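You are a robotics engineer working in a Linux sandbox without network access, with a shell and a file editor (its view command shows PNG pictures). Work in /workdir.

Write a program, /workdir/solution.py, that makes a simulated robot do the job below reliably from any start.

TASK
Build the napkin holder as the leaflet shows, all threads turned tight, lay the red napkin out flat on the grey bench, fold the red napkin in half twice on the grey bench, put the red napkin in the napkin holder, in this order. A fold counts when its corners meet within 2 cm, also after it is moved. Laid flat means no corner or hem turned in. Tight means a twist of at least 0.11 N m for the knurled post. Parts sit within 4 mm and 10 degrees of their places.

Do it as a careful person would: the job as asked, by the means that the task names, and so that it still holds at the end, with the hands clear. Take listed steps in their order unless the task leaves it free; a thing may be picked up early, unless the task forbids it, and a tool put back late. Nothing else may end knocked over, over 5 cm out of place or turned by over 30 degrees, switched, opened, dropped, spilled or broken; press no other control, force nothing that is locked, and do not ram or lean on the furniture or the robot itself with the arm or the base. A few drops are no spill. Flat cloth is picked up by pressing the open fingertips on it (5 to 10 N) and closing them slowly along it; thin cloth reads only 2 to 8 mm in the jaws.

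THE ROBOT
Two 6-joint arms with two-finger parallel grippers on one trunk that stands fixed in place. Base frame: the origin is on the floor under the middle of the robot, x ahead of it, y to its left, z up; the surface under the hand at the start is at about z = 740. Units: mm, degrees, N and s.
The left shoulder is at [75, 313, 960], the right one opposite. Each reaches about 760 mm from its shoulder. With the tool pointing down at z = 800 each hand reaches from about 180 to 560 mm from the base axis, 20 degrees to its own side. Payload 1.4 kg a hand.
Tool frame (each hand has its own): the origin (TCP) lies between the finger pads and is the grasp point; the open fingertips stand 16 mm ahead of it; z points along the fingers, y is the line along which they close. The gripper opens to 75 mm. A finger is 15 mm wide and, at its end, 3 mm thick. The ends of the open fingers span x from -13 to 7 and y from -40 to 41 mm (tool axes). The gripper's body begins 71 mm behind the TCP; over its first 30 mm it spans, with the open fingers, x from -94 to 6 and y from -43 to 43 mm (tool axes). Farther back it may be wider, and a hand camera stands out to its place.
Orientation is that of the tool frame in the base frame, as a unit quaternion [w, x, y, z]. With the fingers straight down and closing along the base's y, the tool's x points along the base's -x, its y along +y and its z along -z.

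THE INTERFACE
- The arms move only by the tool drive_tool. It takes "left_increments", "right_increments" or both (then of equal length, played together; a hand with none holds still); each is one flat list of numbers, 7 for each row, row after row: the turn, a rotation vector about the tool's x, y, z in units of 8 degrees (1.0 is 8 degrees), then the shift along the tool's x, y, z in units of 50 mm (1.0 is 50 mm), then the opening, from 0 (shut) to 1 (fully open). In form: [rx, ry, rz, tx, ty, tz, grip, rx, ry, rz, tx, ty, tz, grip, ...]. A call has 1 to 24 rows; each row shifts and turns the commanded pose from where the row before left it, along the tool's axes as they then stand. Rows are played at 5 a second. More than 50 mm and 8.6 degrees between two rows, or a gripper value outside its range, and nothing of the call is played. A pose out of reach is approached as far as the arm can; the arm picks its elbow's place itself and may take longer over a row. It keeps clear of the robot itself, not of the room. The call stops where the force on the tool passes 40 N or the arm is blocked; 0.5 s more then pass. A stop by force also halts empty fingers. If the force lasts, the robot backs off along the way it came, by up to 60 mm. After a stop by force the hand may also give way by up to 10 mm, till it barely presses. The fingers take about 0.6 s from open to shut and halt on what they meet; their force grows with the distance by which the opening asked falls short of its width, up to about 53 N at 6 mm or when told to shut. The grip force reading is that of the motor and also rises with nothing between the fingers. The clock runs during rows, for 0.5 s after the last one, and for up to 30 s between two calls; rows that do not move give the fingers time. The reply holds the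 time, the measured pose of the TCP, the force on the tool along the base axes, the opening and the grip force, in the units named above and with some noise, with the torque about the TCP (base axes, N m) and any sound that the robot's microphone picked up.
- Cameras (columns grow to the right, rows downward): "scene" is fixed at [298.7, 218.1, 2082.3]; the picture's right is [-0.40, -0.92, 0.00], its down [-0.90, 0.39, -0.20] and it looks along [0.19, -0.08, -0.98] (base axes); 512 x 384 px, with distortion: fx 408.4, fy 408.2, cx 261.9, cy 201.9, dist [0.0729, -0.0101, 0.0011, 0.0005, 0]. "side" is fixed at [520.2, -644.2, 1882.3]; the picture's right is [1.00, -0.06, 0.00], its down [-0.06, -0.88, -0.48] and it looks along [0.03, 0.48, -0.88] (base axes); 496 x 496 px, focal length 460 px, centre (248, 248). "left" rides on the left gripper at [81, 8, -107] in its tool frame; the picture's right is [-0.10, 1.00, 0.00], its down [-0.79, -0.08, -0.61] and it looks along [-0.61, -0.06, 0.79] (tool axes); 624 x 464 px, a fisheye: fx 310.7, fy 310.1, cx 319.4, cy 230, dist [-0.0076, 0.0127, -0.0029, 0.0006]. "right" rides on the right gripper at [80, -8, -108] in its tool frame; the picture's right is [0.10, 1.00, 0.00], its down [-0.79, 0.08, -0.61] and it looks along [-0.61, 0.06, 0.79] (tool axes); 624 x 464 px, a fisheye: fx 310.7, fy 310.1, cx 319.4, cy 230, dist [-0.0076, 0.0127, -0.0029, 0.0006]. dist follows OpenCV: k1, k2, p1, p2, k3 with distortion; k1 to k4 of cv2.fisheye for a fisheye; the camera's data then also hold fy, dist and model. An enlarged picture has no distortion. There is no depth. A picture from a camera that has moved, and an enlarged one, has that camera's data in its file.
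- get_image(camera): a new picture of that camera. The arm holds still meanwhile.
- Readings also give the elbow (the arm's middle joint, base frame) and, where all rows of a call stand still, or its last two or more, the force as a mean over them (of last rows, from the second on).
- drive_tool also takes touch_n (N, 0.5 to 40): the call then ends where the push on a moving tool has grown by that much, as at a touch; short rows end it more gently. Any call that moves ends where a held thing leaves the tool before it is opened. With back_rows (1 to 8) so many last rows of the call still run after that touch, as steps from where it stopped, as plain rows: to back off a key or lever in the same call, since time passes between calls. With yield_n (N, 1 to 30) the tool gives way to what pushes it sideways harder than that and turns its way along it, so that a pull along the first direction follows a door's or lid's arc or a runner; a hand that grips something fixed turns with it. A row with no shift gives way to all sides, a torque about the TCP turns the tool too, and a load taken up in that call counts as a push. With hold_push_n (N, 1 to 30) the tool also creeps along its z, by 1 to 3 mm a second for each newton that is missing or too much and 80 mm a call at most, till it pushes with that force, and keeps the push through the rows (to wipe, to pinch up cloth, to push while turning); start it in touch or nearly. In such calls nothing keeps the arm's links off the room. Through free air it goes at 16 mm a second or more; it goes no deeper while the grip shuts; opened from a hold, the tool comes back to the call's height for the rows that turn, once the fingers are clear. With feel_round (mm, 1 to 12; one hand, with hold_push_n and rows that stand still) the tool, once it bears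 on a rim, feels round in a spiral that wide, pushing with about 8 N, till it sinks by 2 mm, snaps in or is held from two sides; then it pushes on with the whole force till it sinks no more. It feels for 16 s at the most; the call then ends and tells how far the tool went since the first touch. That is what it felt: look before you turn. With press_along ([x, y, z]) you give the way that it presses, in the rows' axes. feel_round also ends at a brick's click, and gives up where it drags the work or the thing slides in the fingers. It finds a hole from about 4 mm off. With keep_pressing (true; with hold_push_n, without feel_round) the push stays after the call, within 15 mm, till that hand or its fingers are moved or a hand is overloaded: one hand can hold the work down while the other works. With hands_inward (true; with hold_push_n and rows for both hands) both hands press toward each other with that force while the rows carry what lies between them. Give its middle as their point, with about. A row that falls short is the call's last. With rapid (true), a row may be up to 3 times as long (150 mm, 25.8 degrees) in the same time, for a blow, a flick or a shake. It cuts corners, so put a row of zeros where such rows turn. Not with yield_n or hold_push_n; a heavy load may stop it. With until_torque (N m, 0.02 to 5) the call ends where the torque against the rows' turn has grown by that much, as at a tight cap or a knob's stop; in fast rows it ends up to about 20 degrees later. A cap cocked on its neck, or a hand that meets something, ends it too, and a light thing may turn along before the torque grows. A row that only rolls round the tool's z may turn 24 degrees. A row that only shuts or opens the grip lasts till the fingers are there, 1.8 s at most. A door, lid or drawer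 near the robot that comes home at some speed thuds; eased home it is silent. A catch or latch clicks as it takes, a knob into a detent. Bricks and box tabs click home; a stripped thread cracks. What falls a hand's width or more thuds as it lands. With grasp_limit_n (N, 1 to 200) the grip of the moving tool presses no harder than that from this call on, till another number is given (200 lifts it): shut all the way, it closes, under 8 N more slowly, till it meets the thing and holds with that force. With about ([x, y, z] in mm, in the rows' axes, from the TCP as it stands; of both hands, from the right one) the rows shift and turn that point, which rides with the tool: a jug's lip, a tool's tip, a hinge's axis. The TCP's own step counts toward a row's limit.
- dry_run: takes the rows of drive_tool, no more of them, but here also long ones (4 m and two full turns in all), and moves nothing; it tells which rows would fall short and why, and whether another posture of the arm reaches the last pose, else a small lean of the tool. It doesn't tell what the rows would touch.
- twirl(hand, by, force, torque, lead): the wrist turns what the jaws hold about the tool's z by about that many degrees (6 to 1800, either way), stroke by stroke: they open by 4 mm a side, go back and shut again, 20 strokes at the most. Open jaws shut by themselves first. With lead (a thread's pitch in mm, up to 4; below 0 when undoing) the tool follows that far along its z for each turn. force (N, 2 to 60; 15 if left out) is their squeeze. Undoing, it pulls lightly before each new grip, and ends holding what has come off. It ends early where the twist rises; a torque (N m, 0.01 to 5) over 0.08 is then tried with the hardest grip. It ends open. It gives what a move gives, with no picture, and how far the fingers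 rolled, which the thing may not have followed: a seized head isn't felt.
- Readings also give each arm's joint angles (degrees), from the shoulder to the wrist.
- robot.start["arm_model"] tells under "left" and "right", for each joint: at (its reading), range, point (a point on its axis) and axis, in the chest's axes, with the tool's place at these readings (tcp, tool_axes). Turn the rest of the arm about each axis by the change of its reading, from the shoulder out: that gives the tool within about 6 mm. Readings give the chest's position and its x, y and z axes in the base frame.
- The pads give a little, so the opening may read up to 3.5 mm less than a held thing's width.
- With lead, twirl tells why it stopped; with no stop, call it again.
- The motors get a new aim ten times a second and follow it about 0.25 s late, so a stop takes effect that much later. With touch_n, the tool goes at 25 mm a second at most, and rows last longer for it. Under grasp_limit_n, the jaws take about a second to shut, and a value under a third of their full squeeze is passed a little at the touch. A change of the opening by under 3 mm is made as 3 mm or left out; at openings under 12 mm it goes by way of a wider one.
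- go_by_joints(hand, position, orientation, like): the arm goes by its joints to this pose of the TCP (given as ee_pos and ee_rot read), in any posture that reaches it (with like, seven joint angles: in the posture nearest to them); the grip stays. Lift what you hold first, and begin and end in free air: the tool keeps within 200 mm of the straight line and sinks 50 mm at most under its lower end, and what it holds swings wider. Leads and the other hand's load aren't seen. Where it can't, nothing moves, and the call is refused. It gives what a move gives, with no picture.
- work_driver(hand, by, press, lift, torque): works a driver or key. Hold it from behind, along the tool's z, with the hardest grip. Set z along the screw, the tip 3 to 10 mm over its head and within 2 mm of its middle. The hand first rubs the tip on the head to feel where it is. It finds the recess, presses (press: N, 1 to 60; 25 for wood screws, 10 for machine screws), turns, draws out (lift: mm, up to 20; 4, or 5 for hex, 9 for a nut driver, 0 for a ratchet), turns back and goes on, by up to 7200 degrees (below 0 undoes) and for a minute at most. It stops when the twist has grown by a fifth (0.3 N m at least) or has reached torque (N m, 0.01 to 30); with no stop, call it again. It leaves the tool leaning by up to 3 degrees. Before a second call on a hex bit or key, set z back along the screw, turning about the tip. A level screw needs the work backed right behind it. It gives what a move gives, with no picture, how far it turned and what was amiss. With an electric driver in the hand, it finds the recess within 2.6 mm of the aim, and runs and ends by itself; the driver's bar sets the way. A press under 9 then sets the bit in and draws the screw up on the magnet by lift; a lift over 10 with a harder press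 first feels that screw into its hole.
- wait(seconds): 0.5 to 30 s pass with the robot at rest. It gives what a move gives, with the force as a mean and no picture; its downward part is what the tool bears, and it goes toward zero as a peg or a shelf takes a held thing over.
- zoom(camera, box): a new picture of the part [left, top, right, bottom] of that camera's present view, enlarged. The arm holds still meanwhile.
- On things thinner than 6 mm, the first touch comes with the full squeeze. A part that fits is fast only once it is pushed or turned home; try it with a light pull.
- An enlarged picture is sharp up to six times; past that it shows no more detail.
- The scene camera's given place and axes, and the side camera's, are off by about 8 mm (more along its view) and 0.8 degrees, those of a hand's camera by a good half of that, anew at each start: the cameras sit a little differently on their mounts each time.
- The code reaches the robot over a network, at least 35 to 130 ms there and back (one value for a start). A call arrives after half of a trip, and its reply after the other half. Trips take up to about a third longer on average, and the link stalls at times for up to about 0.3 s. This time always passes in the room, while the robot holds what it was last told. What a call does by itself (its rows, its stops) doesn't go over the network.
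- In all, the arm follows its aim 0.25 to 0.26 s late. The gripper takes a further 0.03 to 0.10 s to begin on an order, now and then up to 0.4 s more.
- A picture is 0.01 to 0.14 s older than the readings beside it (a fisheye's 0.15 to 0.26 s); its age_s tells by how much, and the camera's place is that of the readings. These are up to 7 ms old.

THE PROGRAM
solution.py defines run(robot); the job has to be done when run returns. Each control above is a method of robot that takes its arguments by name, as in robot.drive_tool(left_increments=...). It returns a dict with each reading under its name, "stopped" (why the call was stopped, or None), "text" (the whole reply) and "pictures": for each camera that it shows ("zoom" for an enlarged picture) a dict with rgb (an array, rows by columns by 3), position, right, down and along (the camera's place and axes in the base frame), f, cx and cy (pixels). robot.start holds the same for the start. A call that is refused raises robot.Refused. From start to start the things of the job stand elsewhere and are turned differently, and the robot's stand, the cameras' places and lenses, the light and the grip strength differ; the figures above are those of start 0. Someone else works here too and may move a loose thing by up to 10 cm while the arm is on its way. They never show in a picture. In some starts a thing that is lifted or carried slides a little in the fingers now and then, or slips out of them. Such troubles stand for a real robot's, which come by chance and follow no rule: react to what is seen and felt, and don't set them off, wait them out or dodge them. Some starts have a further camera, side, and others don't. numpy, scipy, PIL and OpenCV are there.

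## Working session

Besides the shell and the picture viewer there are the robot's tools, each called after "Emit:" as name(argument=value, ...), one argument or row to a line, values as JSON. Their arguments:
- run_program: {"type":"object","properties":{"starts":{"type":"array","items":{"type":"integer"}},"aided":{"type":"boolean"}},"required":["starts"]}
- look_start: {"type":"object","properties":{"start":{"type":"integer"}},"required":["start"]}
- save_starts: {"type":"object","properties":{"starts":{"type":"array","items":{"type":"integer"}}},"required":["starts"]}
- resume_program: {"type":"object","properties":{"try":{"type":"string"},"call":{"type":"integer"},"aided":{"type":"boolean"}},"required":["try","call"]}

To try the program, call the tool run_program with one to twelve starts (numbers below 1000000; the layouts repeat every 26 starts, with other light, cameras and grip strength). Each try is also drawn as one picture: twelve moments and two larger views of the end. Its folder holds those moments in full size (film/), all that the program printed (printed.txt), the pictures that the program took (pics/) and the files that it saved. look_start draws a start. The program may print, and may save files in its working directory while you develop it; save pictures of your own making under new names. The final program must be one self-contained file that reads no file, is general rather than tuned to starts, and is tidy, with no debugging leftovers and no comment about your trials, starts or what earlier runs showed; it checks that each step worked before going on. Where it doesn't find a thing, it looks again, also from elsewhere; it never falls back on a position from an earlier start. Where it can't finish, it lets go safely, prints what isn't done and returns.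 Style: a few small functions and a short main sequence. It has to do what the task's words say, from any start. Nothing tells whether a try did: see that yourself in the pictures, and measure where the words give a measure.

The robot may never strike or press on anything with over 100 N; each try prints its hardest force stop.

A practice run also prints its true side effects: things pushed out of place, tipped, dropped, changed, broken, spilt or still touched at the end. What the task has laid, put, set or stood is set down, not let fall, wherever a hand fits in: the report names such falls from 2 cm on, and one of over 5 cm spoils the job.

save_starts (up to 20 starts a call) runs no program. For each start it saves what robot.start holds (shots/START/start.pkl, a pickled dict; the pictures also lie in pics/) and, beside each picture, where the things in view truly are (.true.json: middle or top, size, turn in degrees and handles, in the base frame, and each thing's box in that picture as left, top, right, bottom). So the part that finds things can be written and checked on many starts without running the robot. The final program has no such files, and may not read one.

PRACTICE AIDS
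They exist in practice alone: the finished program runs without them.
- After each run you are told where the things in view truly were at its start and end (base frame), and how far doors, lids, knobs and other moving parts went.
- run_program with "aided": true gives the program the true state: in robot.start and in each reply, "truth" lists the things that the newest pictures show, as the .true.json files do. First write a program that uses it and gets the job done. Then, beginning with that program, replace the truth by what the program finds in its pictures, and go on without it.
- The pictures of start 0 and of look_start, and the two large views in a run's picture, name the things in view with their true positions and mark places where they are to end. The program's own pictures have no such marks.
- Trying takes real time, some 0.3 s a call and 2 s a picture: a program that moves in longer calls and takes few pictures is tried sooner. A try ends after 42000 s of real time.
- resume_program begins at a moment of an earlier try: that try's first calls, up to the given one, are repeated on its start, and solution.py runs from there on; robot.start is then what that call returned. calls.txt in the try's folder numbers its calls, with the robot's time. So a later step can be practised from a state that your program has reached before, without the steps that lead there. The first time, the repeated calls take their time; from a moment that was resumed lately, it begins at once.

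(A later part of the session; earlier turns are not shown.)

View /workdir/a.png

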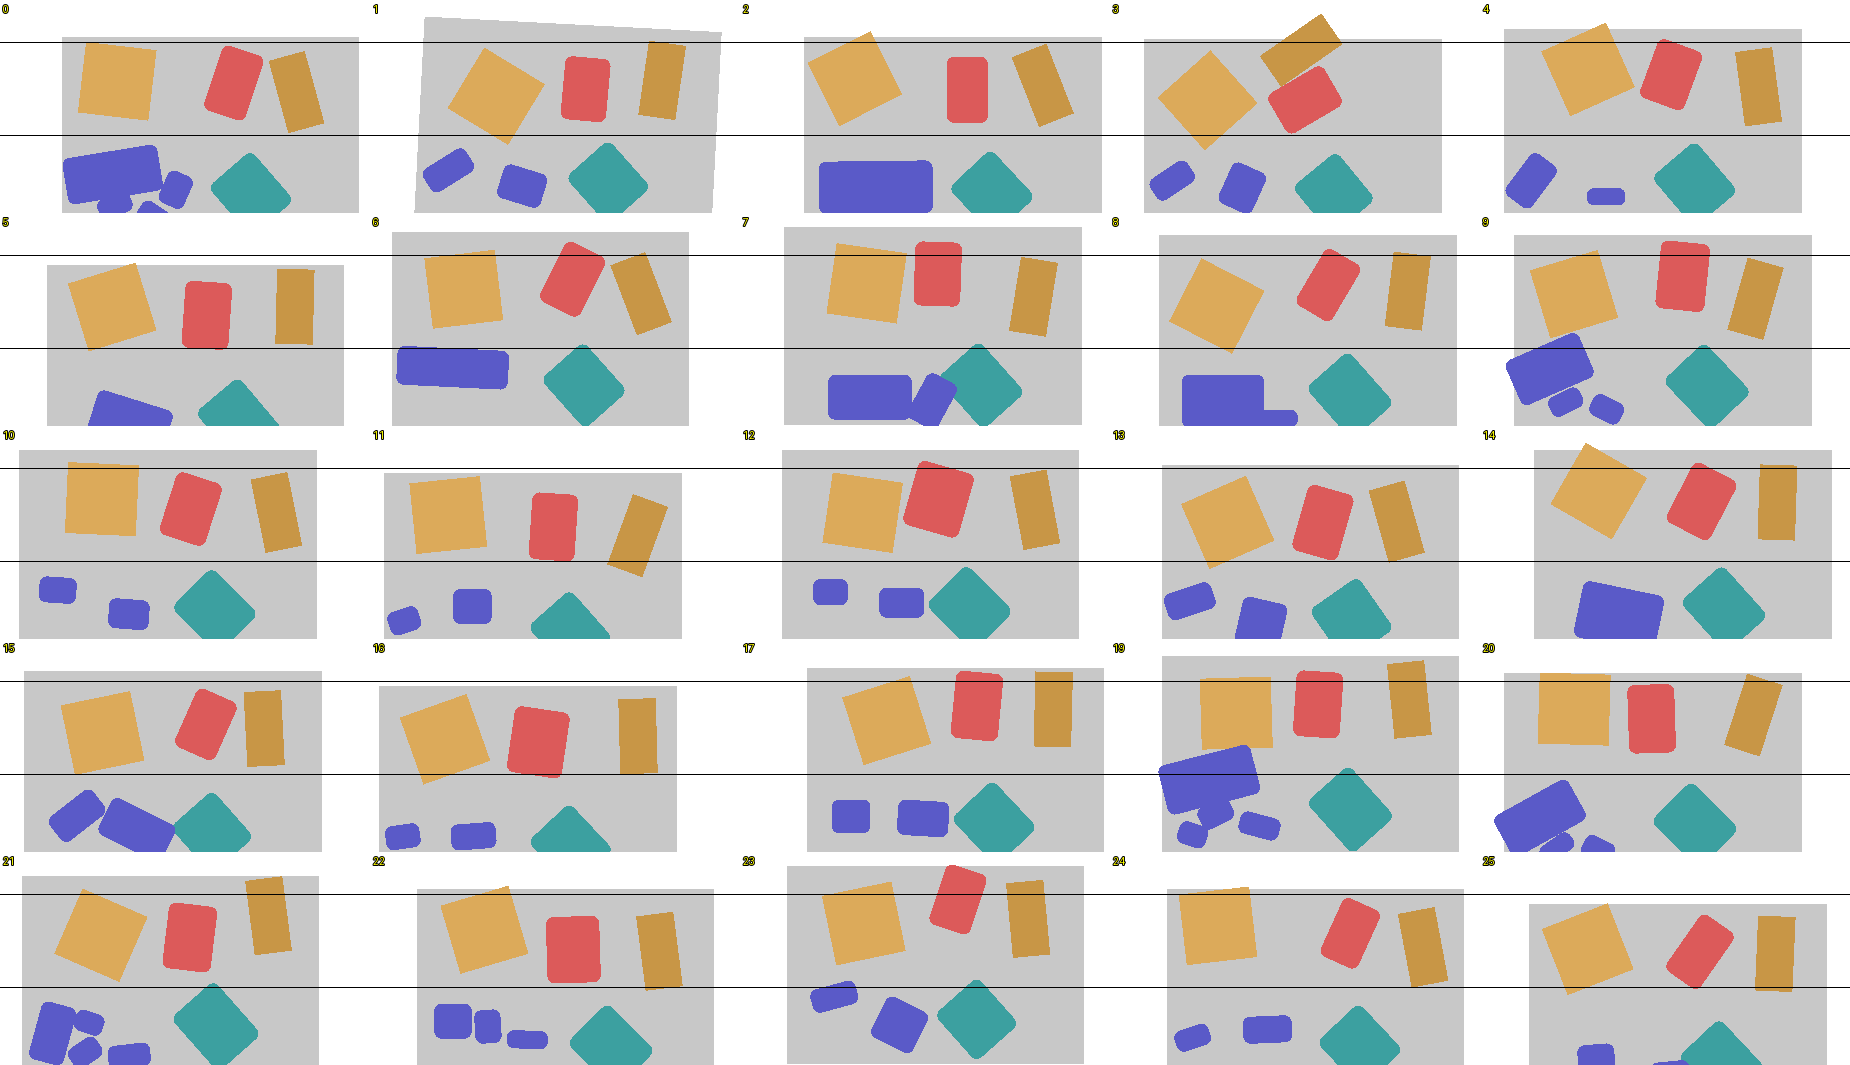

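```bash
cd /workdir && mkdir -p old && cp src/g_cloth.py src/h_handling.py src/i_drape.py old/ && grep -n "upright(\|leaning(\|pitch_of(\|resync(\|sweep(\|let_go(\|ARM_STIFFNESS\|FINGER_END\|CLOTH_Z\|FINGERTIPS\|hands_apart\|within_reach" src/[a-f]*.py | cut -c1-170; sed -n '/^def shaded/,/^def bench_plan/p' src/e_parts.py; sed -n '/^def relocate/,/^def backed/p' src/*.py | head -30; python3 -c "import cv2; print(cv2.__version__)"; sed -n '/^def box/,/^def rod/p' src/a_vision.py
```

```text
def shaded(plan, view, balls):
    """The cells of a plan that balls hide from the camera."""
    mask, camera = np.zeros(plan.seen.shape, np.uint8), at(view.pose)
    for ball in balls[balls[:, 2] < camera[2] - 30]:
        scale = (plan.points[0, 0, 2] - camera[2]) / (ball[2] - camera[2])
        row, column = plan.cells(camera + (ball[:3] - camera) * scale)
        cv2.circle(mask, (int(column), int(row)), int((ball[3] * 1.15 + 3) * scale / plan.cell), 1, -1)
    return mask > 0


def bench_plan(room, view, z, cell):
def relocate(room):
    """Look anew at the whole bench, where things may have been moved."""
    holder, board = find_boards(room)
    if np.any(np.array(apart(holder, room.holder)) > (8, 2)):
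        place_holder(room, holder)
    if np.any(np.array(apart(board, room.board)) > (8, 2.5)):
        place_board(room, board)
    park(room, *room.rig.hands)
    find_clutter(room)


# ---------------------------------------------------------------- taking parts and passing them on

LOOK_BACK = 70.0
RUN_IN = (0.0, 12.0, 30.0, LOOK_BACK)
MEETING_PLACES = box((340, 410), (-50, 30, 110), (870, 920))
ALL_ATTITUDES = attitudes(range(0, 106, 15))
SCREW_SQUEEZE, TIGHT = 36.0, 0.19  # N, and N m


def backed(tools, by):
4.12.0
def box(x, y, z):
    return np.array(list(itertools.product(x, y, z)), float)


def rod(a, b, radius, sides=20):
```

```bash
cd /workdir && sed -n '/^def disc/,/^def heap/p' src/e_parts.py && cat > src/g_cloth.py <<'E'


# ---------------------------------------------------------------- seeing the napkin

NAPKIN, CLOTH_Z = 368.0, BENCH_Z + 2
Tip = collections.namedtuple("Tip", "place ways angle true")  # a kink of the outline; `true` is near 1 at a flat corner of the napkin


def redness(logs):
    """High on the napkin, low on its stripes, and about nil on grey and on wood."""
    return logs @ np.float32([1.0, -1.7, 0.7])


def square_to(way):
    return np.array([-way[1], way[0]])


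class Cloth:
    """The napkin as it lies in a plan of the bench."""

    def __init__(self, plan, grey):
        self.plan, cell = plan, plan.cell
        red = redness(plan.logs - grey)
        self.red = red = (red - np.median(red[plan.seen & (red < 0.2)])) * plan.seen
        strong = cv2.morphologyEx(np.uint8(red > 0.35), cv2.MORPH_OPEN, disc(3 / cell))
        mask = cv2.morphologyEx(strong, cv2.MORPH_CLOSE, disc(16 / cell)) | cv2.dilate(strong, disc(16 / cell)) & (red > 0.08)
        mask = np.uint8(cv2.GaussianBlur(np.float32(mask), (0, 0), 2 / cell) > 0.7)
        contour = max(cv2.findContours(mask, cv2.RETR_EXTERNAL, cv2.CHAIN_APPROX_NONE)[0], key=cv2.contourArea, default=None)
        require(contour is not None and cv2.contourArea(contour) * cell ** 2 > 8000, "the napkin is not in sight")
        self.mask = cv2.drawContours(np.zeros_like(mask), [contour], 0, 1, -1)
        self.depth = cv2.distanceTransform(self.mask, cv2.DIST_L2, 5) * cell
        self.share = self.mask.sum() * (cell / NAPKIN) ** 2
        self.centre = plan.place(np.argwhere(self.mask).mean(0))
        line = ndimage.gaussian_filter1d(plan.place(contour[:, 0, ::-1]), 1.5, axis=0, mode="wrap")
        gone = np.r_[0, np.cumsum(norm(np.diff(line, axis=0)))]
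        self.outline = np.stack([np.interp(np.arange(0, gone[-1]), gone, c) for c in line.T], -1)
        slope = sum(part * cv2.Sobel(cv2.GaussianBlur(red, (0, 0), 1.5 / cell), -1, *order) for part, order in ((1, (0, 1)), (1j, (1, 0))))
        self.weave = slope ** 4 / (np.abs(slope) ** 2 + 1e-6) * (self.depth > 5)

    def read(self, image, points):
        cells = self.plan.cells(points)[..., ::-1]
        return sample(np.float32(image), cells.reshape(-1, 1, 2)).reshape(cells.shape[:-1])

    def squareness(self, where, way):
        """From -1 to 1, how well the stripes in a part of the plan run along and across a direction."""
        weave = self.weave[where]
        return (weave.sum() / complex(*unit(way)) ** 4).real / (np.abs(weave).sum() + 1e-3)

    @functools.cached_property
    def tips(self, arm=26):
        ahead, behind = (unit(np.roll(self.outline, s, 0) - self.outline) for s in (-arm, arm))
        angles = np.degrees(np.arccos(np.clip((ahead * behind).sum(1), -1, 1)))
        angles[self.read(self.mask, self.outline + 8 * unit(ahead + behind)) < 0.5] = 180
        return [self.tip(i, angles[i]) for i in np.flatnonzero((angles == ndimage.minimum_filter1d(angles, arm, mode="wrap")) & (angles < 155))]

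    def tip(self, index, angle):
        sides = [np.take(self.outline, index + s * np.arange(8, 52), 0, mode="wrap") for s in (1, -1)]
        ways = np.array([unit(side[22:].mean(0) - side[:22].mean(0)) for side in sides])
        bent = max(np.ptp(side @ square_to(way)) for side, way in zip(sides, ways))
        place = sides[0].mean(0) + ways[0] * np.linalg.lstsq(np.c_[ways[0], -ways[1]], sides[1].mean(0) - sides[0].mean(0), rcond=None)[0][0]
        stripes = self.squareness(norm(self.plan.points[..., :2] - place) < 70, turn(Z, 45)[:2, :2] @ ways.sum(0))
        flaws = np.array([abs(ways[0] @ ways[1]) / 0.35, bent / 7, norm(place - self.outline[index]) / 12, (1 - stripes) / 0.7])
        return Tip(place if flaws[2] < 0.7 else self.outline[index], ways, angle, float(np.exp(-(flaws ** 4).sum())))

    def rectangle(self):
        """The pose of the smallest rectangle round the napkin, with y along its longer sides, and its size."""
        middle, size, angle = cv2.minAreaRect(np.float32(self.outline))
        return flat_pose(*middle, angle + 90 * (size[0] > size[1])), np.sort(size)


def find_napkin(room):
    """Look at the napkin from above, with the hands out of the way."""
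    park(room, *room.rig.hands)
    wide = room.rig.overview()
    outline = Cloth(bench_plan(room, wide, CLOTH_Z, 2.0), room.grey).outline
    low, high = outline.min(0) - 30, outline.max(0) + 30
    near = room.rig.zoom(wide, box(*zip(low, high), (CLOTH_Z,)))
    return Cloth(Plan(near, CLOTH_Z, low, high, 1.0), room.grey)


def seen_shift(hand, cloth, place, reach=16):
    """How far the hand's own camera finds the cloth round a place from where the plan has it."""
    view = hand.picture()
    plan = Plan(view, CLOTH_Z, place - 64, place + 64, 1.0)
    valid = plan.seen & ~shaded(plan, view, place_balls(hand.pose, hand_balls(hand.width)[:-8]))
    points = np.dstack(np.mgrid[:128 + 2 * reach, :128 + 2 * reach]) + plan.low - reach
    scores = cv2.matchTemplate(cloth.read(cloth.red, points), cv2.GaussianBlur(redness(plan.logs), (0, 0), 1.5), cv2.TM_CCOEFF_NORMED, mask=np.uint8(valid))
    best = np.unravel_index(np.nan_to_num(scores).argmax(), scores.shape)
    print("   seen", hand.name, reach - np.array(best), scores[best], valid.mean())
    return np.r_[reach - np.array(best), 0.0] * (scores[best] > 0.75)
E
sed -i 's/^import contextlib/import collections\nimport contextlib/' src/a_geometry.py
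cat > dev/vc.py <<'E'
from util import *
def cl(run,name):
    v=kept(run,name); low,high=v.on_level(box((0,v.size[0]-1),(0,v.size[1]-1),(0,))[:,:2],742).min(0)[:2],v.on_level(box((0,v.size[0]-1),(0,v.size[1]-1),(0,))[:,:2],742).max(0)[:2]
    c=Cloth(Plan(v,742,np.maximum(low,(120,-800)),np.minimum(high,(900,600)),1.0),v.grey); c.tc=(np.array(v.truth[0]['own_corners'])+v.off)[:,:2] if v.truth else []; c.open=v.truth[0]['lies_open'] if v.truth else 0
    c.marks=getattr(v,'marks',[])
    return c
def drawcloth(c,extra=(),scale=1.0,pad=40):
    im=c.plan.rgb.copy(); P=lambda p: tuple(int(round(v)) for v in c.plan.cells(p)[::-1])
    for p in c.outline[::3]: im[P(p)[::-1]]=(255,255,0)
    for t in c.tips:
        cv2.circle(im,P(t.place),2,(0,0,255),-1)
        if t.true>0.05: cv2.putText(im,'%d'%(t.true*100),P(t.place-14*unit(t.ways.sum(0))+[4,-10]),0,.5,(0,0,160),2)
    for i,p in enumerate(extra): cv2.circle(im,P(p),4,(0,255,0),1); cv2.putText(im,str(i),P(p),0,.5,(0,255,255),1)
    for a,b in getattr(c,'marks',[]): cv2.line(im,P(a),P(b),(255,255,255),2)
    u=c.plan.cells(c.outline); a=np.maximum(u.min(0)-pad,0).astype(int); b=(u.max(0)+pad).astype(int)
    return cv2.resize(im[a[0]:b[0],a[1]:b[1]],None,fx=scale,fy=scale,interpolation=cv2.INTER_CUBIC)
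E
python3 build.py >/dev/null; bash dev/m.sh 012_start0 5 380 r0@ 012_start2 r0@ 012_start9 r0@ 012_start13 r0@ r1@ 030_start2 s3@ 031_start2 fold1@ 019_start2 s3@ 018_start2 s1@ s2@
```

```text
def disc(radius):
    return cv2.getStructuringElement(cv2.MORPH_ELLIPSE, (2 * int(radius) + 1,) * 2)


def heap_blocks(plan, mask, height):
```

View /workdir/a.png

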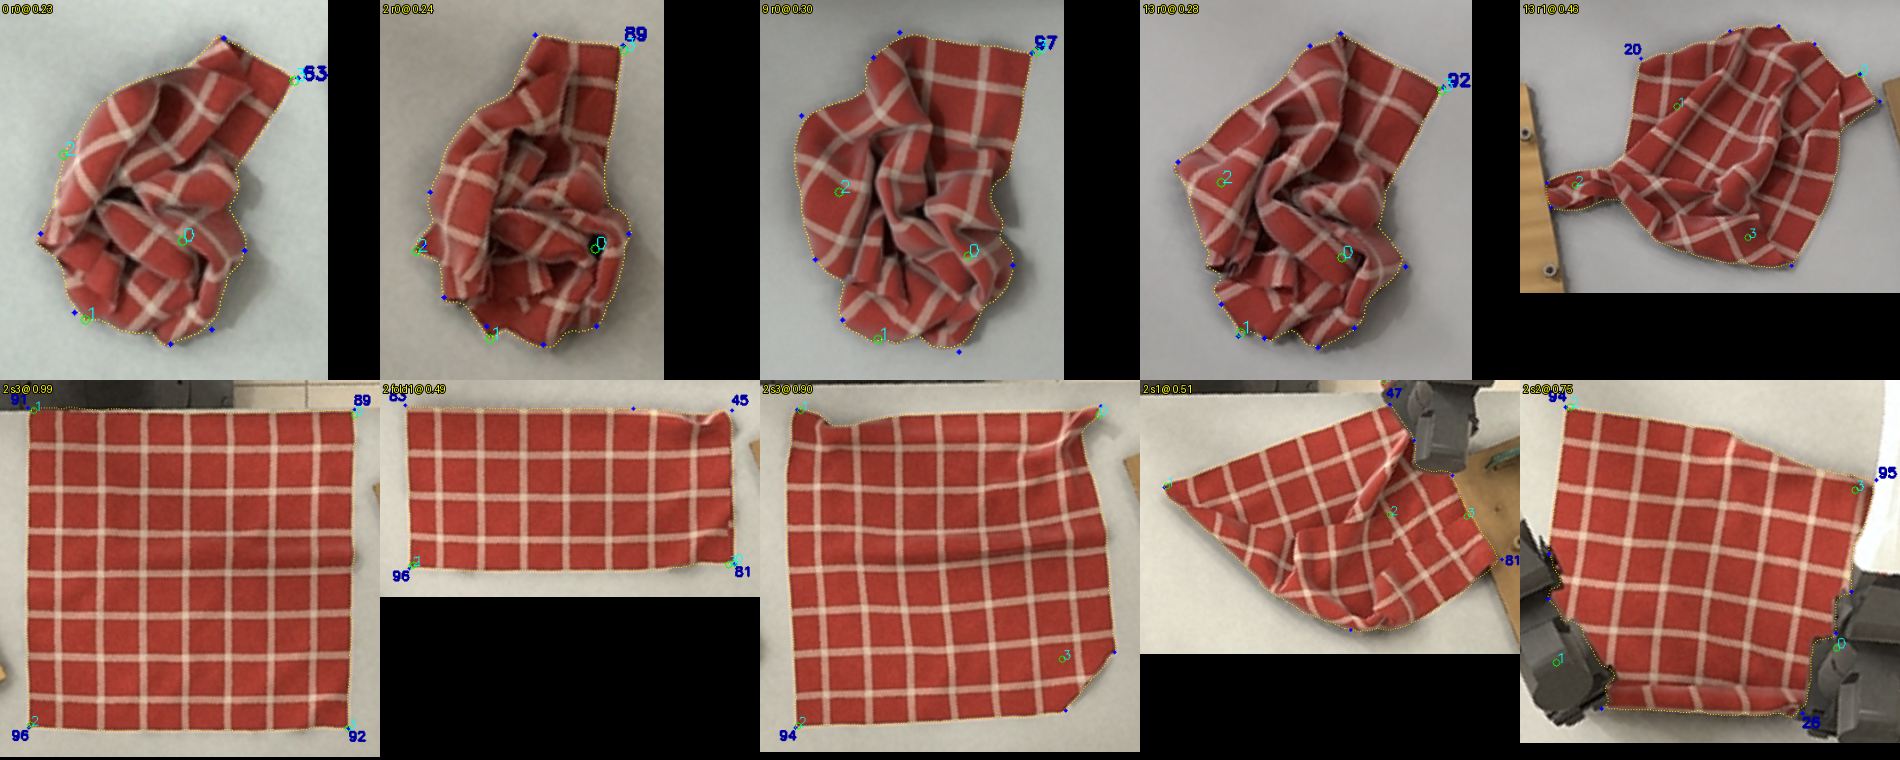

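```bash
cd /workdir && ls src && grep -n "upright(\|leaning(\|pitch_of(\|resync(\|sweep(\|let_go(\|ARM_STIFFNESS\|FINGER_END\|FINGERTIPS\|hands_apart\|within_reach" src/[a-f]*.py | cut -c1-170; cat build.py
```

```text
a_geometry.py
a_vision.py
a_zshapes.py
b_robot.py
c_plan.py
d_survey.py
e_parts.py
f_assemble.py
g_cloth.py
h_handling.py
i_drape.py
"""build.py [test.py]: concatenate src/*.py (+ dev tail + test) into solution.py"""
import sys,glob
src=''.join(open(f).read() for f in sorted(glob.glob('/workdir/src/*.py')))
open('/workdir/dev/lib.py','w').write(src)
if len(sys.argv)>1:
    src+=open('/workdir/dev/devtail.py').read()+'\n'+''.join(open(f).read()+'\n' for f in sys.argv[1:])
compile(src,'solution.py','exec')
open('/workdir/solution.py','w').write(src)
```

```bash
cd /workdir && rm src/i_drape.py && cat > src/h_handling.py <<'E'


# ---------------------------------------------------------------- carrying the napkin
# Pinches hold the ends of a ridge. A ridge's pose has y along the ridge and x toward the cloth that trails.

FINGERTIPS = np.array([0.0, 0.0, 16.0])
PINCH_OPENING, PINCH_PRESS = 38.0, 12.0
LEANS = np.arange(0, 101, 2.5)

# Where a ridge goes as the hanging cloth is pulled out: back and up from its last place, in hanging lengths, and the fingers' lean.
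# It hangs at the first two stops, goes fast through the next three, and touches down through the rest.
HEM_PULL = [(1.1, 1.09, 40), (1.1, 1.02, 40), (0.71, 0.91, 36), (0.38, 0.62, 25), (0.12, 0.28, 12),
            (-0.03, 0.135, 7), (-0.06, 0.09, 5), (-0.03, 0.03, 3), (0, 0.005, 0)]
FOLD_PULL = [(1.24, 1.2, 15), (1.24, 1.03, 15), (0.7, 0.91, 18), (0.29, 0.52, 22), (0.11, 0.24, 26), (0, 0.06, 30)]


def within_reach(hand, tools, most=14.0, slack=5.0):
    """The tool poses, leaning outward about the fingertips as far as the reach needs, by `most` from one to the next."""
    tips = tools[:, :3, 3] + tools[:, :3, :3] @ FINGERTIPS
    axes = unit(np.cross((tips - shoulder(hand.side)) * [1, 1, 0], Z))

    def leant(leans):
        turns = Rotation.from_rotvec((axes * leans[..., None]).reshape(-1, 3), degrees=True).as_matrix()
        out = np.tile(tools, (len(leans), 1, 1, 1))
        out[..., :3, :3] = turns.reshape(len(leans), -1, 3, 3) @ tools[:, :3, :3]
        out[..., :3, 3] = tips - out[..., :3, :3] @ FINGERTIPS
        return out

    room = hand.slack(leant(LEANS[:, None]))
    need = LEANS[np.argmax(room >= np.minimum(slack, room.max(0)), 0)]
    order = np.arange(len(need))
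    return leant((need - most * np.abs(order[:, None] - order)).max(1)[None])[0], need


def hands_apart(rig, lefts, rights):
    """The least gap between the two arms, over pairs of tool poses."""
    gaps = []
    for tools in zip(lefts, rights):
        a, b = (arm_balls(hand, tool, PINCH_OPENING) for hand, tool in zip(rig.hands, tools))
        gaps.append(ball_gap(a[a[:, 3] > 7], b[b[:, 3] > 7]))
    return min(gaps)


def sweep(rig, stops, step=30.0, **options):
    """Move hands together through poses, given as equally long lists."""
    paths = {hand: [] for hand in stops}
    last = {hand: hand.aim for hand in stops}
    for goals in zip(*stops.values()):
        count = max(len(hand.line(goal, step, last[hand])) for hand, goal in zip(stops, goals))
        for hand, goal in zip(stops, goals):
            paths[hand] += [(blend(last[hand], goal, (i + 1) / count), hand.opening) for i in range(count)]
            last[hand] = goal
    return rig.drive(paths, **options)


def bench_room(room, points):
    """How far points of the bench top are from its edges and from the things on it."""
    edges = (BENCH_SIZE / 2 - np.abs(carry(inv(room.bench), points)[..., :2])).min(-1)
    things = room.clutter + [Block(room.holder, (HOLDER_HALF, HOLDER_HALF, 99)), Block(room.board, (*BOARD_HALF, 99))]
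    return np.min([edges] + [block.distance(points) for block in things], 0)


def free_places(room, size, yaw, wanted, count=1):
    """Places for a rectangle of cloth, clear of other things and near a wanted point; and how clear the best one is."""
    rim = box(*(np.linspace(-s / 2, s / 2, 11) for s in size), (0,))
    rim = carry(turn(Z, yaw), rim[(np.abs(rim[:, :2]) > np.array(size) / 2 - 1).any(1)])
    middles = box(np.arange(300, 620, 10), np.arange(-300, 300, 10), (CLOTH_Z,))
    margins = bench_room(room, middles[:, None] + rim).min(1)
    scores = np.minimum(margins, 12 + margins / 5) - norm((middles[:, :2] - wanted) * [0.15, 0.05])
    best = middles[scores.argmax()]
    return flat_pose(*best[:2], yaw, CLOTH_Z), margins[scores.argmax()]


Pinch = collections.namedtuple("Pinch", "place closing cost exact")


class Drape:
    """A way to pinch the napkin, lift it, and pull it out at another place. `pinches` gives the choices for each end of the ridge."""

    def __init__(self, room, pinches, inward, end, depth, pull, widest=0.0):
        self.room, self.end, self.pull, self.grips, self.cost = room, end, pull, {}, np.inf
        places = np.array([choices[0].place for choices in pinches])
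        if len(places) == 2:
            inward = square_to(places[1] - places[0]) * np.sign(square_to(places[1] - places[0]) @ inward)
        self.start = flat_pose(*places.mean(0), heading(inward), CLOTH_Z)
        self.span = norm(places[-1] - places[0])
        self.widest = max(widest, self.span) * (len(places) - 1)
        self.pinches = {np.sign(square_to(inward) @ (choices[0].place - places.mean(0))): choices for choices in pinches}
        hang, height = end @ shift(pull[0][0] * depth), pull[0][1] * depth + 45
        lift = [blend(self.start, hang, share) @ shift(z=z) @ turn(Y, -share * pull[0][2])
                for share, z in ((0, 0), (0, 50), (0.2, 0.55 * height), (0.4, height), (0.7, height), (1, height))]
        self.stops = np.array(lift + [end @ shift(x * depth, 0, z * depth) @ turn(Y, -lean) for x, z, lean in pull])

    def tools(self, hand, sign, grip, span):
        tools, leans = within_reach(hand, self.stops[1:] @ shift(y=sign * span / 2) @ grip)
        return np.r_[[self.start @ shift(y=sign * self.span / 2) @ grip], tools], leans

    def ways(self, hand, sign, most=5):
        """The cheapest ways in which a hand can carry one end: (cost, tool poses, pinch, grip)."""
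        found = []
        options = [(pinch.cost + abs(lean) / 6, pinch, flat_pose(*pinch.place, heading(pinch.closing), CLOTH_Z) @ turn(X, lean) @ turn(Z, yaw) @ DOWN @ pose(-FINGERTIPS))
                   for pinch in self.pinches[sign] for lean in (0, 10, -10, 20, -20, 30, -30, 40, -40) for yaw in (90, -90)]
        for cost, pinch, tool in sorted(options, key=lambda option: option[0]):
            if len(found) < most and hand.slack(tool) > 2.5:
                grip = inv(self.start @ shift(y=sign * self.span / 2)) @ tool
                tools, leans = (np.concatenate(part) for part in zip(*[self.tools(hand, sign, grip, span) for span in {self.span, self.widest}]))
                margin = hand.slack(tools).min()
                if margin > 1:
                    margin = min(margin, self.room.clearance(hand, moved(tools, 8 * Z), PINCH_OPENING, other=False).min())
                if margin > 1:
                    found.append((cost + leans.max() / 6 + leans[-1] / 4 + 2 * max(0, 5 - margin), tools, pinch, grip))
        return found

    def plan(self, hand=None):
        """Choose the grips, for both hands or for the given one; the cost stays infinite where there are none."""
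        hands = [hand] if hand else self.room.rig.hands
        signs = [0] if hand else [hand.side * np.sign(self.end[1, 1]) for hand in hands]
        for ways in itertools.product(*[self.ways(hand, sign) for hand, sign in zip(hands, signs)]):
            cost = sum(way[0] for way in ways)
            if cost < self.cost and len(ways) == 2:
                gap = hands_apart(self.room.rig, ways[0][1], ways[1][1])
                cost += np.inf if gap < 6 else max(0, 25 - gap) / 2
            if cost < self.cost:
                self.cost, self.grips = cost, {hand: (sign, *way[2:]) for hand, sign, way in zip(hands, signs, ways)}
        return self

    def paths(self, first, last=None):
        return {hand: moved(self.tools(hand, sign, grip, self.width)[0][first:last], self.shifts[hand]) for hand, (sign, _, grip) in self.grips.items()}

    def held(self):
        return all(hand.width > 0.3 for hand in self.grips)

    def play(self, cloth):
        rig = self.room.rig
        self.width, self.shifts = self.span, dict.fromkeys(self.grips, 0.0)
        self.shifts = hover_over(self.room, cloth, {hand: path[0] for hand, path in self.paths(0, 1).items()},
                                 {hand: pinch for hand, (_, pinch, _) in self.grips.items()})
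        pinch_up(rig, list(self.grips))
        if not self.held():
            let_go(rig, list(self.grips))
            raise Mishap("a pinch did not take")
        print("   pinched", [hand.width for hand in self.grips])
        print("   lift", sweep(rig, self.paths(1, 6), 40), [hand.width for hand in self.grips])
        if self.widest > self.span + 4 and self.held():
            self.stretch()
        sweep(rig, self.paths(6, 7))
        rig.update(rig.robot.wait(seconds=1.0))
        watch_hang(self)
        sweep(rig, self.paths(7, 8), 15)
        print("   pull", rig.drive({hand: [(tool, 0) for tool in path] for hand, path in self.paths(8, 11).items()}, rapid=True))
        print("   down", sweep(rig, self.paths(11), 14), [hand.width for hand in self.grips])
        if self.pull is HEM_PULL:
            rig.drive({hand: [(moved(hand.aim, -width / 2 * self.end[:3, 0]), width) for width in (13, 26, 40, 55)] for hand in self.grips})
        else:
            rig.drive({hand: [(backed(hand.aim, by), width) for by, width in ((0, 14), (15, 22), (40, 22))] for hand in self.grips})
        sweep(rig, {hand: [moved(hand.aim, 60 * Z)] for hand in self.grips})

    def stretch(self):
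        """Move the hands apart till the soft arms begin to lag, as the cloth between them comes taut."""
        left, right = self.room.rig.hands
        lags = []
        while self.width < self.widest and self.held():
            self.width = min(self.width + 16, self.widest)
            sweep(self.room.rig, self.paths(5, 6))
            lags.append(norm(at(left.aim) - at(right.aim)) - norm(at(left.pose) - at(right.pose)))
            if lags[-1] > min(lags) + 9:
                self.width -= lags[-1] - min(lags)
                break
        print("   stretch", round(self.span), round(self.width), np.round(lags), left.width, right.width)


def watch_hang(drape):
    pass


def hover_over(room, cloth, tools, pinches):
    """Bring the open fingertips just over their places; returns by how much the hands' own cameras corrected these."""
    rig = room.rig
    for hand, tool in tools.items():
        travel(room, hand, moved(tool, 45 * Z), PINCH_OPENING)
    sweep(rig, {hand: [moved(tool, 4 * Z)] for hand, tool in tools.items()}, 20)
    rig.settle({hand: moved(tool, 4 * Z) for hand, tool in tools.items()}, 2.0, 1)
    shifts = {hand: seen_shift(hand, cloth, pinch.place) if pinch.exact else np.zeros(3) for hand, pinch in pinches.items()}
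    rig.settle({hand: moved(tool, 4 * Z + shifts[hand]) for hand, tool in tools.items()}, 1.3, 3)
    return shifts


def pinch_up(rig, hands):
    """Press the open fingertips on the cloth and close them slowly, with a jiggle that keeps the joints from sticking."""
    rests = {hand: moved(hand.aim, -6 * Z) for hand in hands}
    pressed = {hand: [hand.pushing(rest, -share * PINCH_PRESS * Z, FINGERTIPS) for share in (0, 0.3, 0.6, 1, 1)] for hand, rest in rests.items()}
    rig.drive({hand: [(tool, PINCH_OPENING) for tool in tools] for hand, tools in pressed.items()})
    widths = [*np.arange(PINCH_OPENING - 5, 11, -5), 0, 0]
    rig.drive({hand: [(tools[-1] @ shift(0.6 * (i % 2)), width) for i, width in enumerate(widths)] for hand, tools in pressed.items()})
    sweep(rig, {hand: [rest] for hand, rest in rests.items()}, 15)


def let_go(rig, hands):
    rig.drive({hand: [(moved(hand.aim, rise * Z), PINCH_OPENING) for rise in (3, 3, 3, 30, 60)] for hand in hands})
E
cat > src/i_napkin.py <<'E'


# ---------------------------------------------------------------- spreading and folding the napkin

HEM_INSET = 7.0 + PINCH_OPENING / 2  # from the held hem to the middle of a pinch
SIDE_INSET = 11.0


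def tip_pinches(cloth, tip, along, inward):
    """The ways to pinch at a tip of the outline, for a ridge that runs along a direction from it."""
    if tip.true > 0.4:
        hem, side = sorted(tip.ways, key=lambda way: -way @ along)
        return [Pinch(tip.place + SIDE_INSET * hem + HEM_INSET * side, turn(Z, by)[:2, :2] @ side, abs(by) / 2, True) for by in (0, 12, -12)]
    spots = tip.place + box(range(-50, 51, 3), range(-50, 51, 3), (0,))[:, :2]
    pinches = []
    for by in (0, 30, -30, 60, -60):
        closing = turn(Z, by)[:2, :2] @ inward
        depth = np.minimum(*(cloth.read(cloth.depth, spots + s * PINCH_OPENING / 2 * closing) for s in (1, -1)))
        misses = norm(spots - tip.place) + 50 * np.maximum(0, 10 - depth)
        pinches.append(Pinch(spots[misses.argmin()], closing, abs(by) / 8 + misses.min() / 4, False))
    return sorted(pinches, key=lambda pinch: pinch.cost)


def holds(room, cloth):
    """Pairs of tips by which to lift the napkin, with their promise: true corners, a hem between them, and a wide span."""
    for a, b in itertools.combinations(cloth.tips, 2):
        span, along = norm(b.place - a.place), unit(b.place - a.place)
        inward = square_to(along) * np.sign((cloth.centre - a.place) @ square_to(along))
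        beyond = ((a.place - cloth.outline) @ inward).max()
        hem = max(tip.true * (max(tip.ways @ way) > 0.97) for tip, way in ((a, along), (b, -along))) * (beyond < 20)
        promise = 100 * (a.true + b.true) + 70 * hem + 0.4 * span - 0.7 * beyond - 0.2 * (a.angle + b.angle) + 10 * room.whims(())
        if 150 < span < NAPKIN + 25:
            yield promise - 0.1 * abs(heading(inward)), a, b, along, inward
            yield promise - 0.1 * abs(heading(-inward)) - 90, a, b, along, -inward


def plan_spread(room, cloth):
    """The most promising lift that the arms can do; with one hand, if none with two."""
    square, _ = free_places(room, (NAPKIN, NAPKIN), heading(room.bench[:, 0]), (465, 20))
    end, depth = square @ shift(HEM_INSET + PINCH_OPENING / 2 - NAPKIN / 2), NAPKIN - HEM_INSET - PINCH_OPENING / 2
    best = (-np.inf, None)
    for promise, a, b, along, inward in sorted(holds(room, cloth), key=lambda hold: -hold[0])[:40]:
        if promise - 15 > best[0] and inward[0] > -0.45:
            pinches = [tip_pinches(cloth, a, along, inward), tip_pinches(cloth, b, -along, inward)]
            drape = Drape(room, pinches, inward, end, depth, HEM_PULL, NAPKIN - 2 * SIDE_INSET).plan()
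            print("   hold", a.place.round(), b.place.round(), round(a.true, 1), round(b.true, 1), round(promise), round(heading(inward)), drape.cost)
            best = max(best, (promise - drape.cost, drape), key=lambda choice: choice[0])
    for tip in sorted(cloth.tips, key=lambda tip: tip.angle - 100 * tip.true + 10 * room.whims(())):
        inward = unit(cloth.centre - tip.place)
        for hand in room.rig.hands if best[1] is None else ():
            drape = Drape(room, [tip_pinches(cloth, tip, X[:2], inward)], X[:2], end, depth, HEM_PULL).plan(hand)
            best = max(best, (-drape.cost, drape), key=lambda choice: choice[0])
    require(best[1], "no part of the napkin is within reach")
    return best[1]


def flat_corners(cloth):
    """The four corners, in turn, if the napkin lies flat with no corner or hem turned in."""
    corners = np.array([tip.place for tip in cloth.tips if tip.true > 0.3])
    if len(corners) == 4 and cloth.share > 0.95:
        hems = np.linspace(corners, np.roll(corners, 1, 0), 24)
        if norm(hems[-1] - hems[0]).min() > NAPKIN - 18 and norm(hems[..., None, :] - cloth.outline).min(-1).max() < 12:
            return corners
    return None
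E
cat > tests/cloth_common.py <<'E'
def loose_blocks(room):
    """dev: unassembled parts as obstacles, from the truth"""
    out = []
    for t in room.rig.robot.truth:
        if 'centre' in t and t['name'] in ('wire rail', 'name plate', 'knurled post'):
            half = {'wire rail': (5, 85, 72), 'name plate': (40, 5, 50), 'knurled post': (22, 22, 30)}[t['name']]
            out.append(Block(flat_pose(*(np.array(t['centre']) + room.off)[:2], t['yaw']), half))
    return out
def unbuilt(robot):
    room = surveyed(robot); park(room, *room.rig.hands); find_clutter(room); room.heap = []
    extra = loose_blocks(room); base = room.fixtures
    room.loose = extra
    return room
_obst = Room.obstacles
Room.obstacles = lambda s, without=(): _obst(s, without) + getattr(s, 'loose', [])
_zoom = Rig.zoom
def _zoom2(s, *a, **k):
    s.last_zoom = _zoom(s, *a, **k); return s.last_zoom
Rig.zoom = _zoom2
def look(room, name):
    c = find_napkin(room); z = room.rig.last_zoom
    z.truth = things(room.rig, 'red napkin'); z.grey = room.grey; z.off = room.off; keep(z, name); c.view = z; c.name = name
    c.open = z.truth[0]['lies_open'] if z.truth else -1; c.tc = np.array(z.truth[0]['own_corners']) + room.off if z.truth else np.zeros((4, 3))
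    checkpoint(room, name); clock(room, f'{name} open {c.open} share {c.share:.2f}')
    return c
def mark(c, d):
    p = [g[1].place for g in d.grips.values()]; c.view.marks = [(p[0], p[-1])] + [(g[1].place - 19 * g[1].closing, g[1].place + 19 * g[1].closing) for g in d.grips.values()]; keep(c.view, c.name)
    print('   plan', round(d.cost), [(h.name, at(t[0])[:2].round().tolist(), round(heading(t[0][:3, 0])), [round(float(np.degrees(np.arccos(-p[2, 2])))) for p in t[[0, 6, -1]]]) for h, t in {h: d.tools(h, s, g, d.span)[0] for h, (s, _, g) in d.grips.items()}.items()], at(d.end).round())
def gaps(tc): return [round(float(norm(tc[a] - tc[b]))) for a, b in itertools.combinations(range(4), 2)]
def relink(room):
    for p in room.parts: p.kind = {'post': POST, 'rail': RAIL}.get(p.kind.name, PLATE); p.balls = p.kind.balls
E
cat > dev/spreadplan.py <<'E'
from built import *
from vc import *
import time
for run,name,i in (('012_start0','r0',0),('012_start2','r0',2),('012_start9','r0',9),('012_start13','r0',13),('012_start13','r1',13),('019_start2','s3',2),('018_start2','s1',2)):
    room=built(i); room.heap=[]; c=cl(run,name); t=time.time()
    try: d=plan_spread(room,c); print(run,name,round(time.time()-t,1),d.cost,at(d.end).round(),[(h.name,g[1].place.round(),[round(float(np.degrees(np.arccos(-p[2,2])))) for p in d.tools(h,g[0],g[2],d.span)[0][[0,6,-1]]]) for h,g in d.grips.items()])
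    except Mishap as e: print(run,name,e)
print(flat_corners(cl('030_start2','s3')))
E
python3 build.py && cd dev && python3 spreadplan.py 2>&1 | cut -c1-200
```

```text
   hold [561. 214.] [354. 286.] 0.0 0.6 88 -109 inf
   hold [573. 181.] [354. 286.] 0.0 0.6 86 -116 inf
   hold [482.  73.] [354. 286.] 0.0 0.6 70 31 23.4393471752603
012_start0 r0 0.5 23.4393471752603 [331.  90. 742.] [('left', array([351., 256.]), [0, 62, 0]), ('right', array([480.,  95.]), [40, 71, 40])]
   hold [499. 241.] [336. 236.] 0.0 0.9 161 -88 inf
   hold [579. 213.] [336. 236.] 0.0 0.9 116 -95 inf
   hold [595. 167.] [336. 236.] 0.0 0.9 107 -105 inf
   hold [509.  64.] [336. 236.] 0.0 0.9 104 45 inf
   hold [554.  80.] [336. 236.] 0.0 0.9 96 55 inf
   hold [463.  69.] [336. 236.] 0.0 0.9 84 37 22.14544751616248
   hold [579. 118.] [336. 236.] 0.0 0.9 80 -116 inf
012_start2 r0 0.8 22.14544751616248 [321. 100. 742.] [('left', array([361., 222.]), [0, 57, 0]), ('right', array([470.,  88.]), [30, 71, 30])]
   hold [424. 131.] [238. 148.] 0.0 1.0 183 -95 inf
   hold [500.  84.] [238. 148.] 0.0 1.0 130 -104 inf
   hold [293. -54.] [238. 148.] 0.0 1.0 102 15 17.433492567387123
012_start9 r0 1.6 17.433492567387123 [271.  10. 742.] [('left', array([262., 132.]), [10, 48, 10]), ('right', array([318., -35.]), [10, 52, 10])]
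   hold [609. 144.] [397. 223.] 0.0 0.9 175 -110 inf
   hold [626. 113.] [397. 223.] 0.0 0.9 115 -116 inf
   hold [555. 189.] [397. 223.] 0.0 0.9 107 -102 inf
   hold [463. -11.] [397. 223.] 0.0 0.9 101 16 18.384181087938867
012_start13 r0 0.5 18.384181087938867 [321.  80. 742.] [('left', array([415., 200.]), [0, 62, 0]), ('right', array([482.,   8.]), [10, 64, 10])]
   hold [326.  -9.] [288. 152.] 0.2 0.0 40 13 34.21234598841253
   hold [326.  -9.] [ 471. -118.] 0.2 0.0 40 53 36.22981404787217
   hold [326.  -9.] [376. 270.] 0.2 0.0 40 -10 26.210135078872167
   hold [ 471. -118.] [288. 152.] 0.0 0.0 40 34 31.151139061618924
   hold [326.  -9.] [344. 248.] 0.2 0.0 37 -4 25.723175951715078
   hold [ 471. -118.] [309. 195.] 0.0 0.0 36 27 30.55376617976264
   hold [ 471. -118.] [344. 248.] 0.0 0.0 36 19 33.42567824939077
   hold [ 500. -113.] [288. 152.] 0.0 0.0 36 39 28.10976753031232
   hold [326.  -9.] [ 500. -113.] 0.2 0.0 34 59 33.82059174044579
   hold [ 500. -113.] [309. 195.] 0.0 0.0 30 32 29.417262361593473
   hold [326.  -9.] [309. 195.] 0.2 0.0 29 5 26.29112678916856
012_start13 r1 3.2 26.210135078872167 [321.  80. 742.] [('left', array([374., 232.]), [0, 55, 0]), ('right', array([351.,   7.]), [0, 68, 0])]
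   hold [271. -57.] [642. -58.] 0.0 0.9 255 90 inf
   hold [271. -57.] [642. -58.] 0.0 0.9 165 -90 inf
   hold [642. -58.] [622. 256.] 0.9 0.0 147 4 inf
   hold [271. -57.] [267. 298.] 0.0 0.0 112 1 26.30405299724974
019_start2 s3 0.4 26.30405299724974 [321. 100. 742.] [('left', array([301., 269.]), [0, 50, 0]), ('right', array([299., -50.]), [0, 66, 0])]
   hold [448. 392.] [254. 252.] 0.8 0.5 224 -54 inf
   hold [358. -30.] [254. 252.] 0.0 0.5 158 20 19.08707770649458
018_start2 s1 0.4 19.08707770649458 [321. 100. 742.] [('left', array([279., 257.]), [0, 55, 0]), ('right', array([374.,  -5.]), [0, 61, 0])]
[[239.26 -77.22]
 [610.91 -76.02]
 [611.62 295.96]
 [241.31 302.61]]
```

```bash
cd /workdir && cat > dev/side.py <<'E'
from built import *
def why(room,d,hand,sign):
    out=[]
    for pinch in d.pinches[sign][:1]:
      for yaw in (90,-90):
        for lean in (0,10,-10,20,-20,30,-30,40,-40):
            tool=flat_pose(*pinch.place,heading(pinch.closing),CLOTH_Z)@turn(X,lean)@turn(Z,yaw)@DOWN@pose(-FINGERTIPS)
            s=hand.slack(tool)
            if s>2.5:
                grip=inv(d.start@shift(y=sign*d.span/2))@tool; t,l=d.tools(hand,sign,grip,d.span)
                S=hand.slack(t); C=room.clearance(hand,moved(t,8*Z),38,other=False)
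                out.append(f'{yaw}/{lean}: s{S.min():.0f}@{S.argmin()} c{C.min():.0f}@{C.argmin()} L{l.max():.0f}')
    print('   ',hand.name,out)
if __name__=='__main__':
  for i in (2,9,16,24):
    room=built(i); room.heap=[]
    sq,m=free_places(room,(368,368),0,(465,20)); end=sq@shift(45-184); print(i,at(sq).round(),m)
    for side in (1,-1):
        P=[[Pinch(at(sq)[:2]+[s*173,side*158],np.array([0,-side*1.]),0,True)] for s in (1,-1)]
        d=Drape(room,P,np.array([0,-side*1.]),end,323,HEM_PULL).plan(); print('  side',side,d.cost)
        if d.cost>99:
            for h in room.rig.hands: why(room,d,h,h.side)
E
cd dev && python3 side.py | cut -c1-330
```

```text
2 [460. 100. 742.] 31.0
  side 1 inf
    left ['90/20: s3@0 c8@0 L40', '90/30: s4@12 c7@0 L32', '90/40: s-58@11 c-85@11 L88']
    right []
  side -1 inf
    left ['90/-10: s-45@3 c-91@1 L100', '90/-20: s-46@2 c-70@1 L100', '90/-30: s-50@2 c-73@1 L92', '90/-40: s-54@2 c-79@1 L82', '-90/0: s6@6 c10@0 L32', '-90/10: s6@6 c10@0 L42', '-90/-10: s5@7 c-15@0 L22', '-90/20: s5@7 c8@0 L52', '-90/-20: s5@6 c-38@0 L15', '-90/-30: s6@3 c-53@0 L15', '-90/-40: s5@6 c-48@1 L18']
    right ['-90/-40: s-49@12 c-68@10 L100']
9 [410.  10. 742.] 32.79682784558338
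  side 1 inf
    left ['90/20: s-21@11 c-13@11 L58', '90/30: s-40@11 c-35@11 L70', '90/40: s-55@14 c-92@14 L100']
    right ['90/0: s5@5 c-14@0 L40', '90/10: s6@5 c-30@0 L30', '90/20: s6@5 c-51@0 L20', '90/30: s7@6 c-68@0 L10', '90/40: s5@5 c-52@0 L5', '-90/0: s-49@3 c-51@1 L100', '-90/10: s-53@3 c-51@1 L92', '-90/-10: s-44@3 c-44@1 L100', '-90/20: s-57@3 c-57@0 L85', '-90/-20: s-40@3 c-27@1 L100', '-90/30: s-48@3 c-58@0 L10', '-90/40: s-51
  side -1 inf
    left ['90/0: s-52@3 c-51@1 L98', '90/10: s-47@3 c-41@1 L100', '90/-10: s-56@3 c-52@1 L90', '90/20: s-43@3 c-37@1 L100', '90/-20: s-61@3 c-59@1 L85', '90/-30: s-52@3 c-72@1 L100', '90/-40: s-48@3 c-77@0 L100', '-90/0: s5@6 c-7@0 L38', '-90/10: s4@0 c10@0 L48', '-90/-10: s6@6 c-25@0 L28', '-90/-20: s5@6 c-46@0 L18', '-90/-30: 
    right ['-90/-20: s-27@11 c-24@11 L65', '-90/-30: s-44@11 c-34@11 L72', '-90/-40: s-60@14 c-87@13 L100']
16 [520. -10. 742.] 51.0
  side 1 inf
    left []
    right ['90/20: s5@7 c8@0 L32', '90/30: s5@6 c7@14 L32', '90/40: s6@6 c-3@14 L35', '-90/30: s-49@3 c-39@1 L100', '-90/40: s-51@2 c-14@1 L100']
  side -1 inf
    left ['90/-30: s-47@3 c-46@1 L100', '90/-40: s-53@2 c-22@1 L100', '-90/-30: s5@7 c7@0 L30', '-90/-40: s5@5 c2@1 L30']
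    right []
24 [480.  60. 742.] 48.940624198665446
  side 1 inf
    left ['90/30: s-10@11 c7@10 L60', '90/40: s-31@11 c-34@10 L72']
    right ['-90/40: s-53@3 c-57@2 L100']
  side -1 inf
    left ['90/-10: s-54@3 c-91@1 L100', '90/-20: s-51@3 c-71@1 L100', '90/-30: s-49@3 c-62@2 L100', '90/-40: s-52@2 c-55@2 L100', '-90/0: s6@5 c10@0 L38', '-90/10: s4@0 c10@0 L48', '-90/-10: s5@5 c1@0 L28', '-90/-20: s5@7 c-19@0 L20', '-90/-30: s6@5 c-33@0 L20', '-90/-40: s6@6 c-43@1 L22']
    right ['-90/-40: s-38@12 c-76@10 L98']
```

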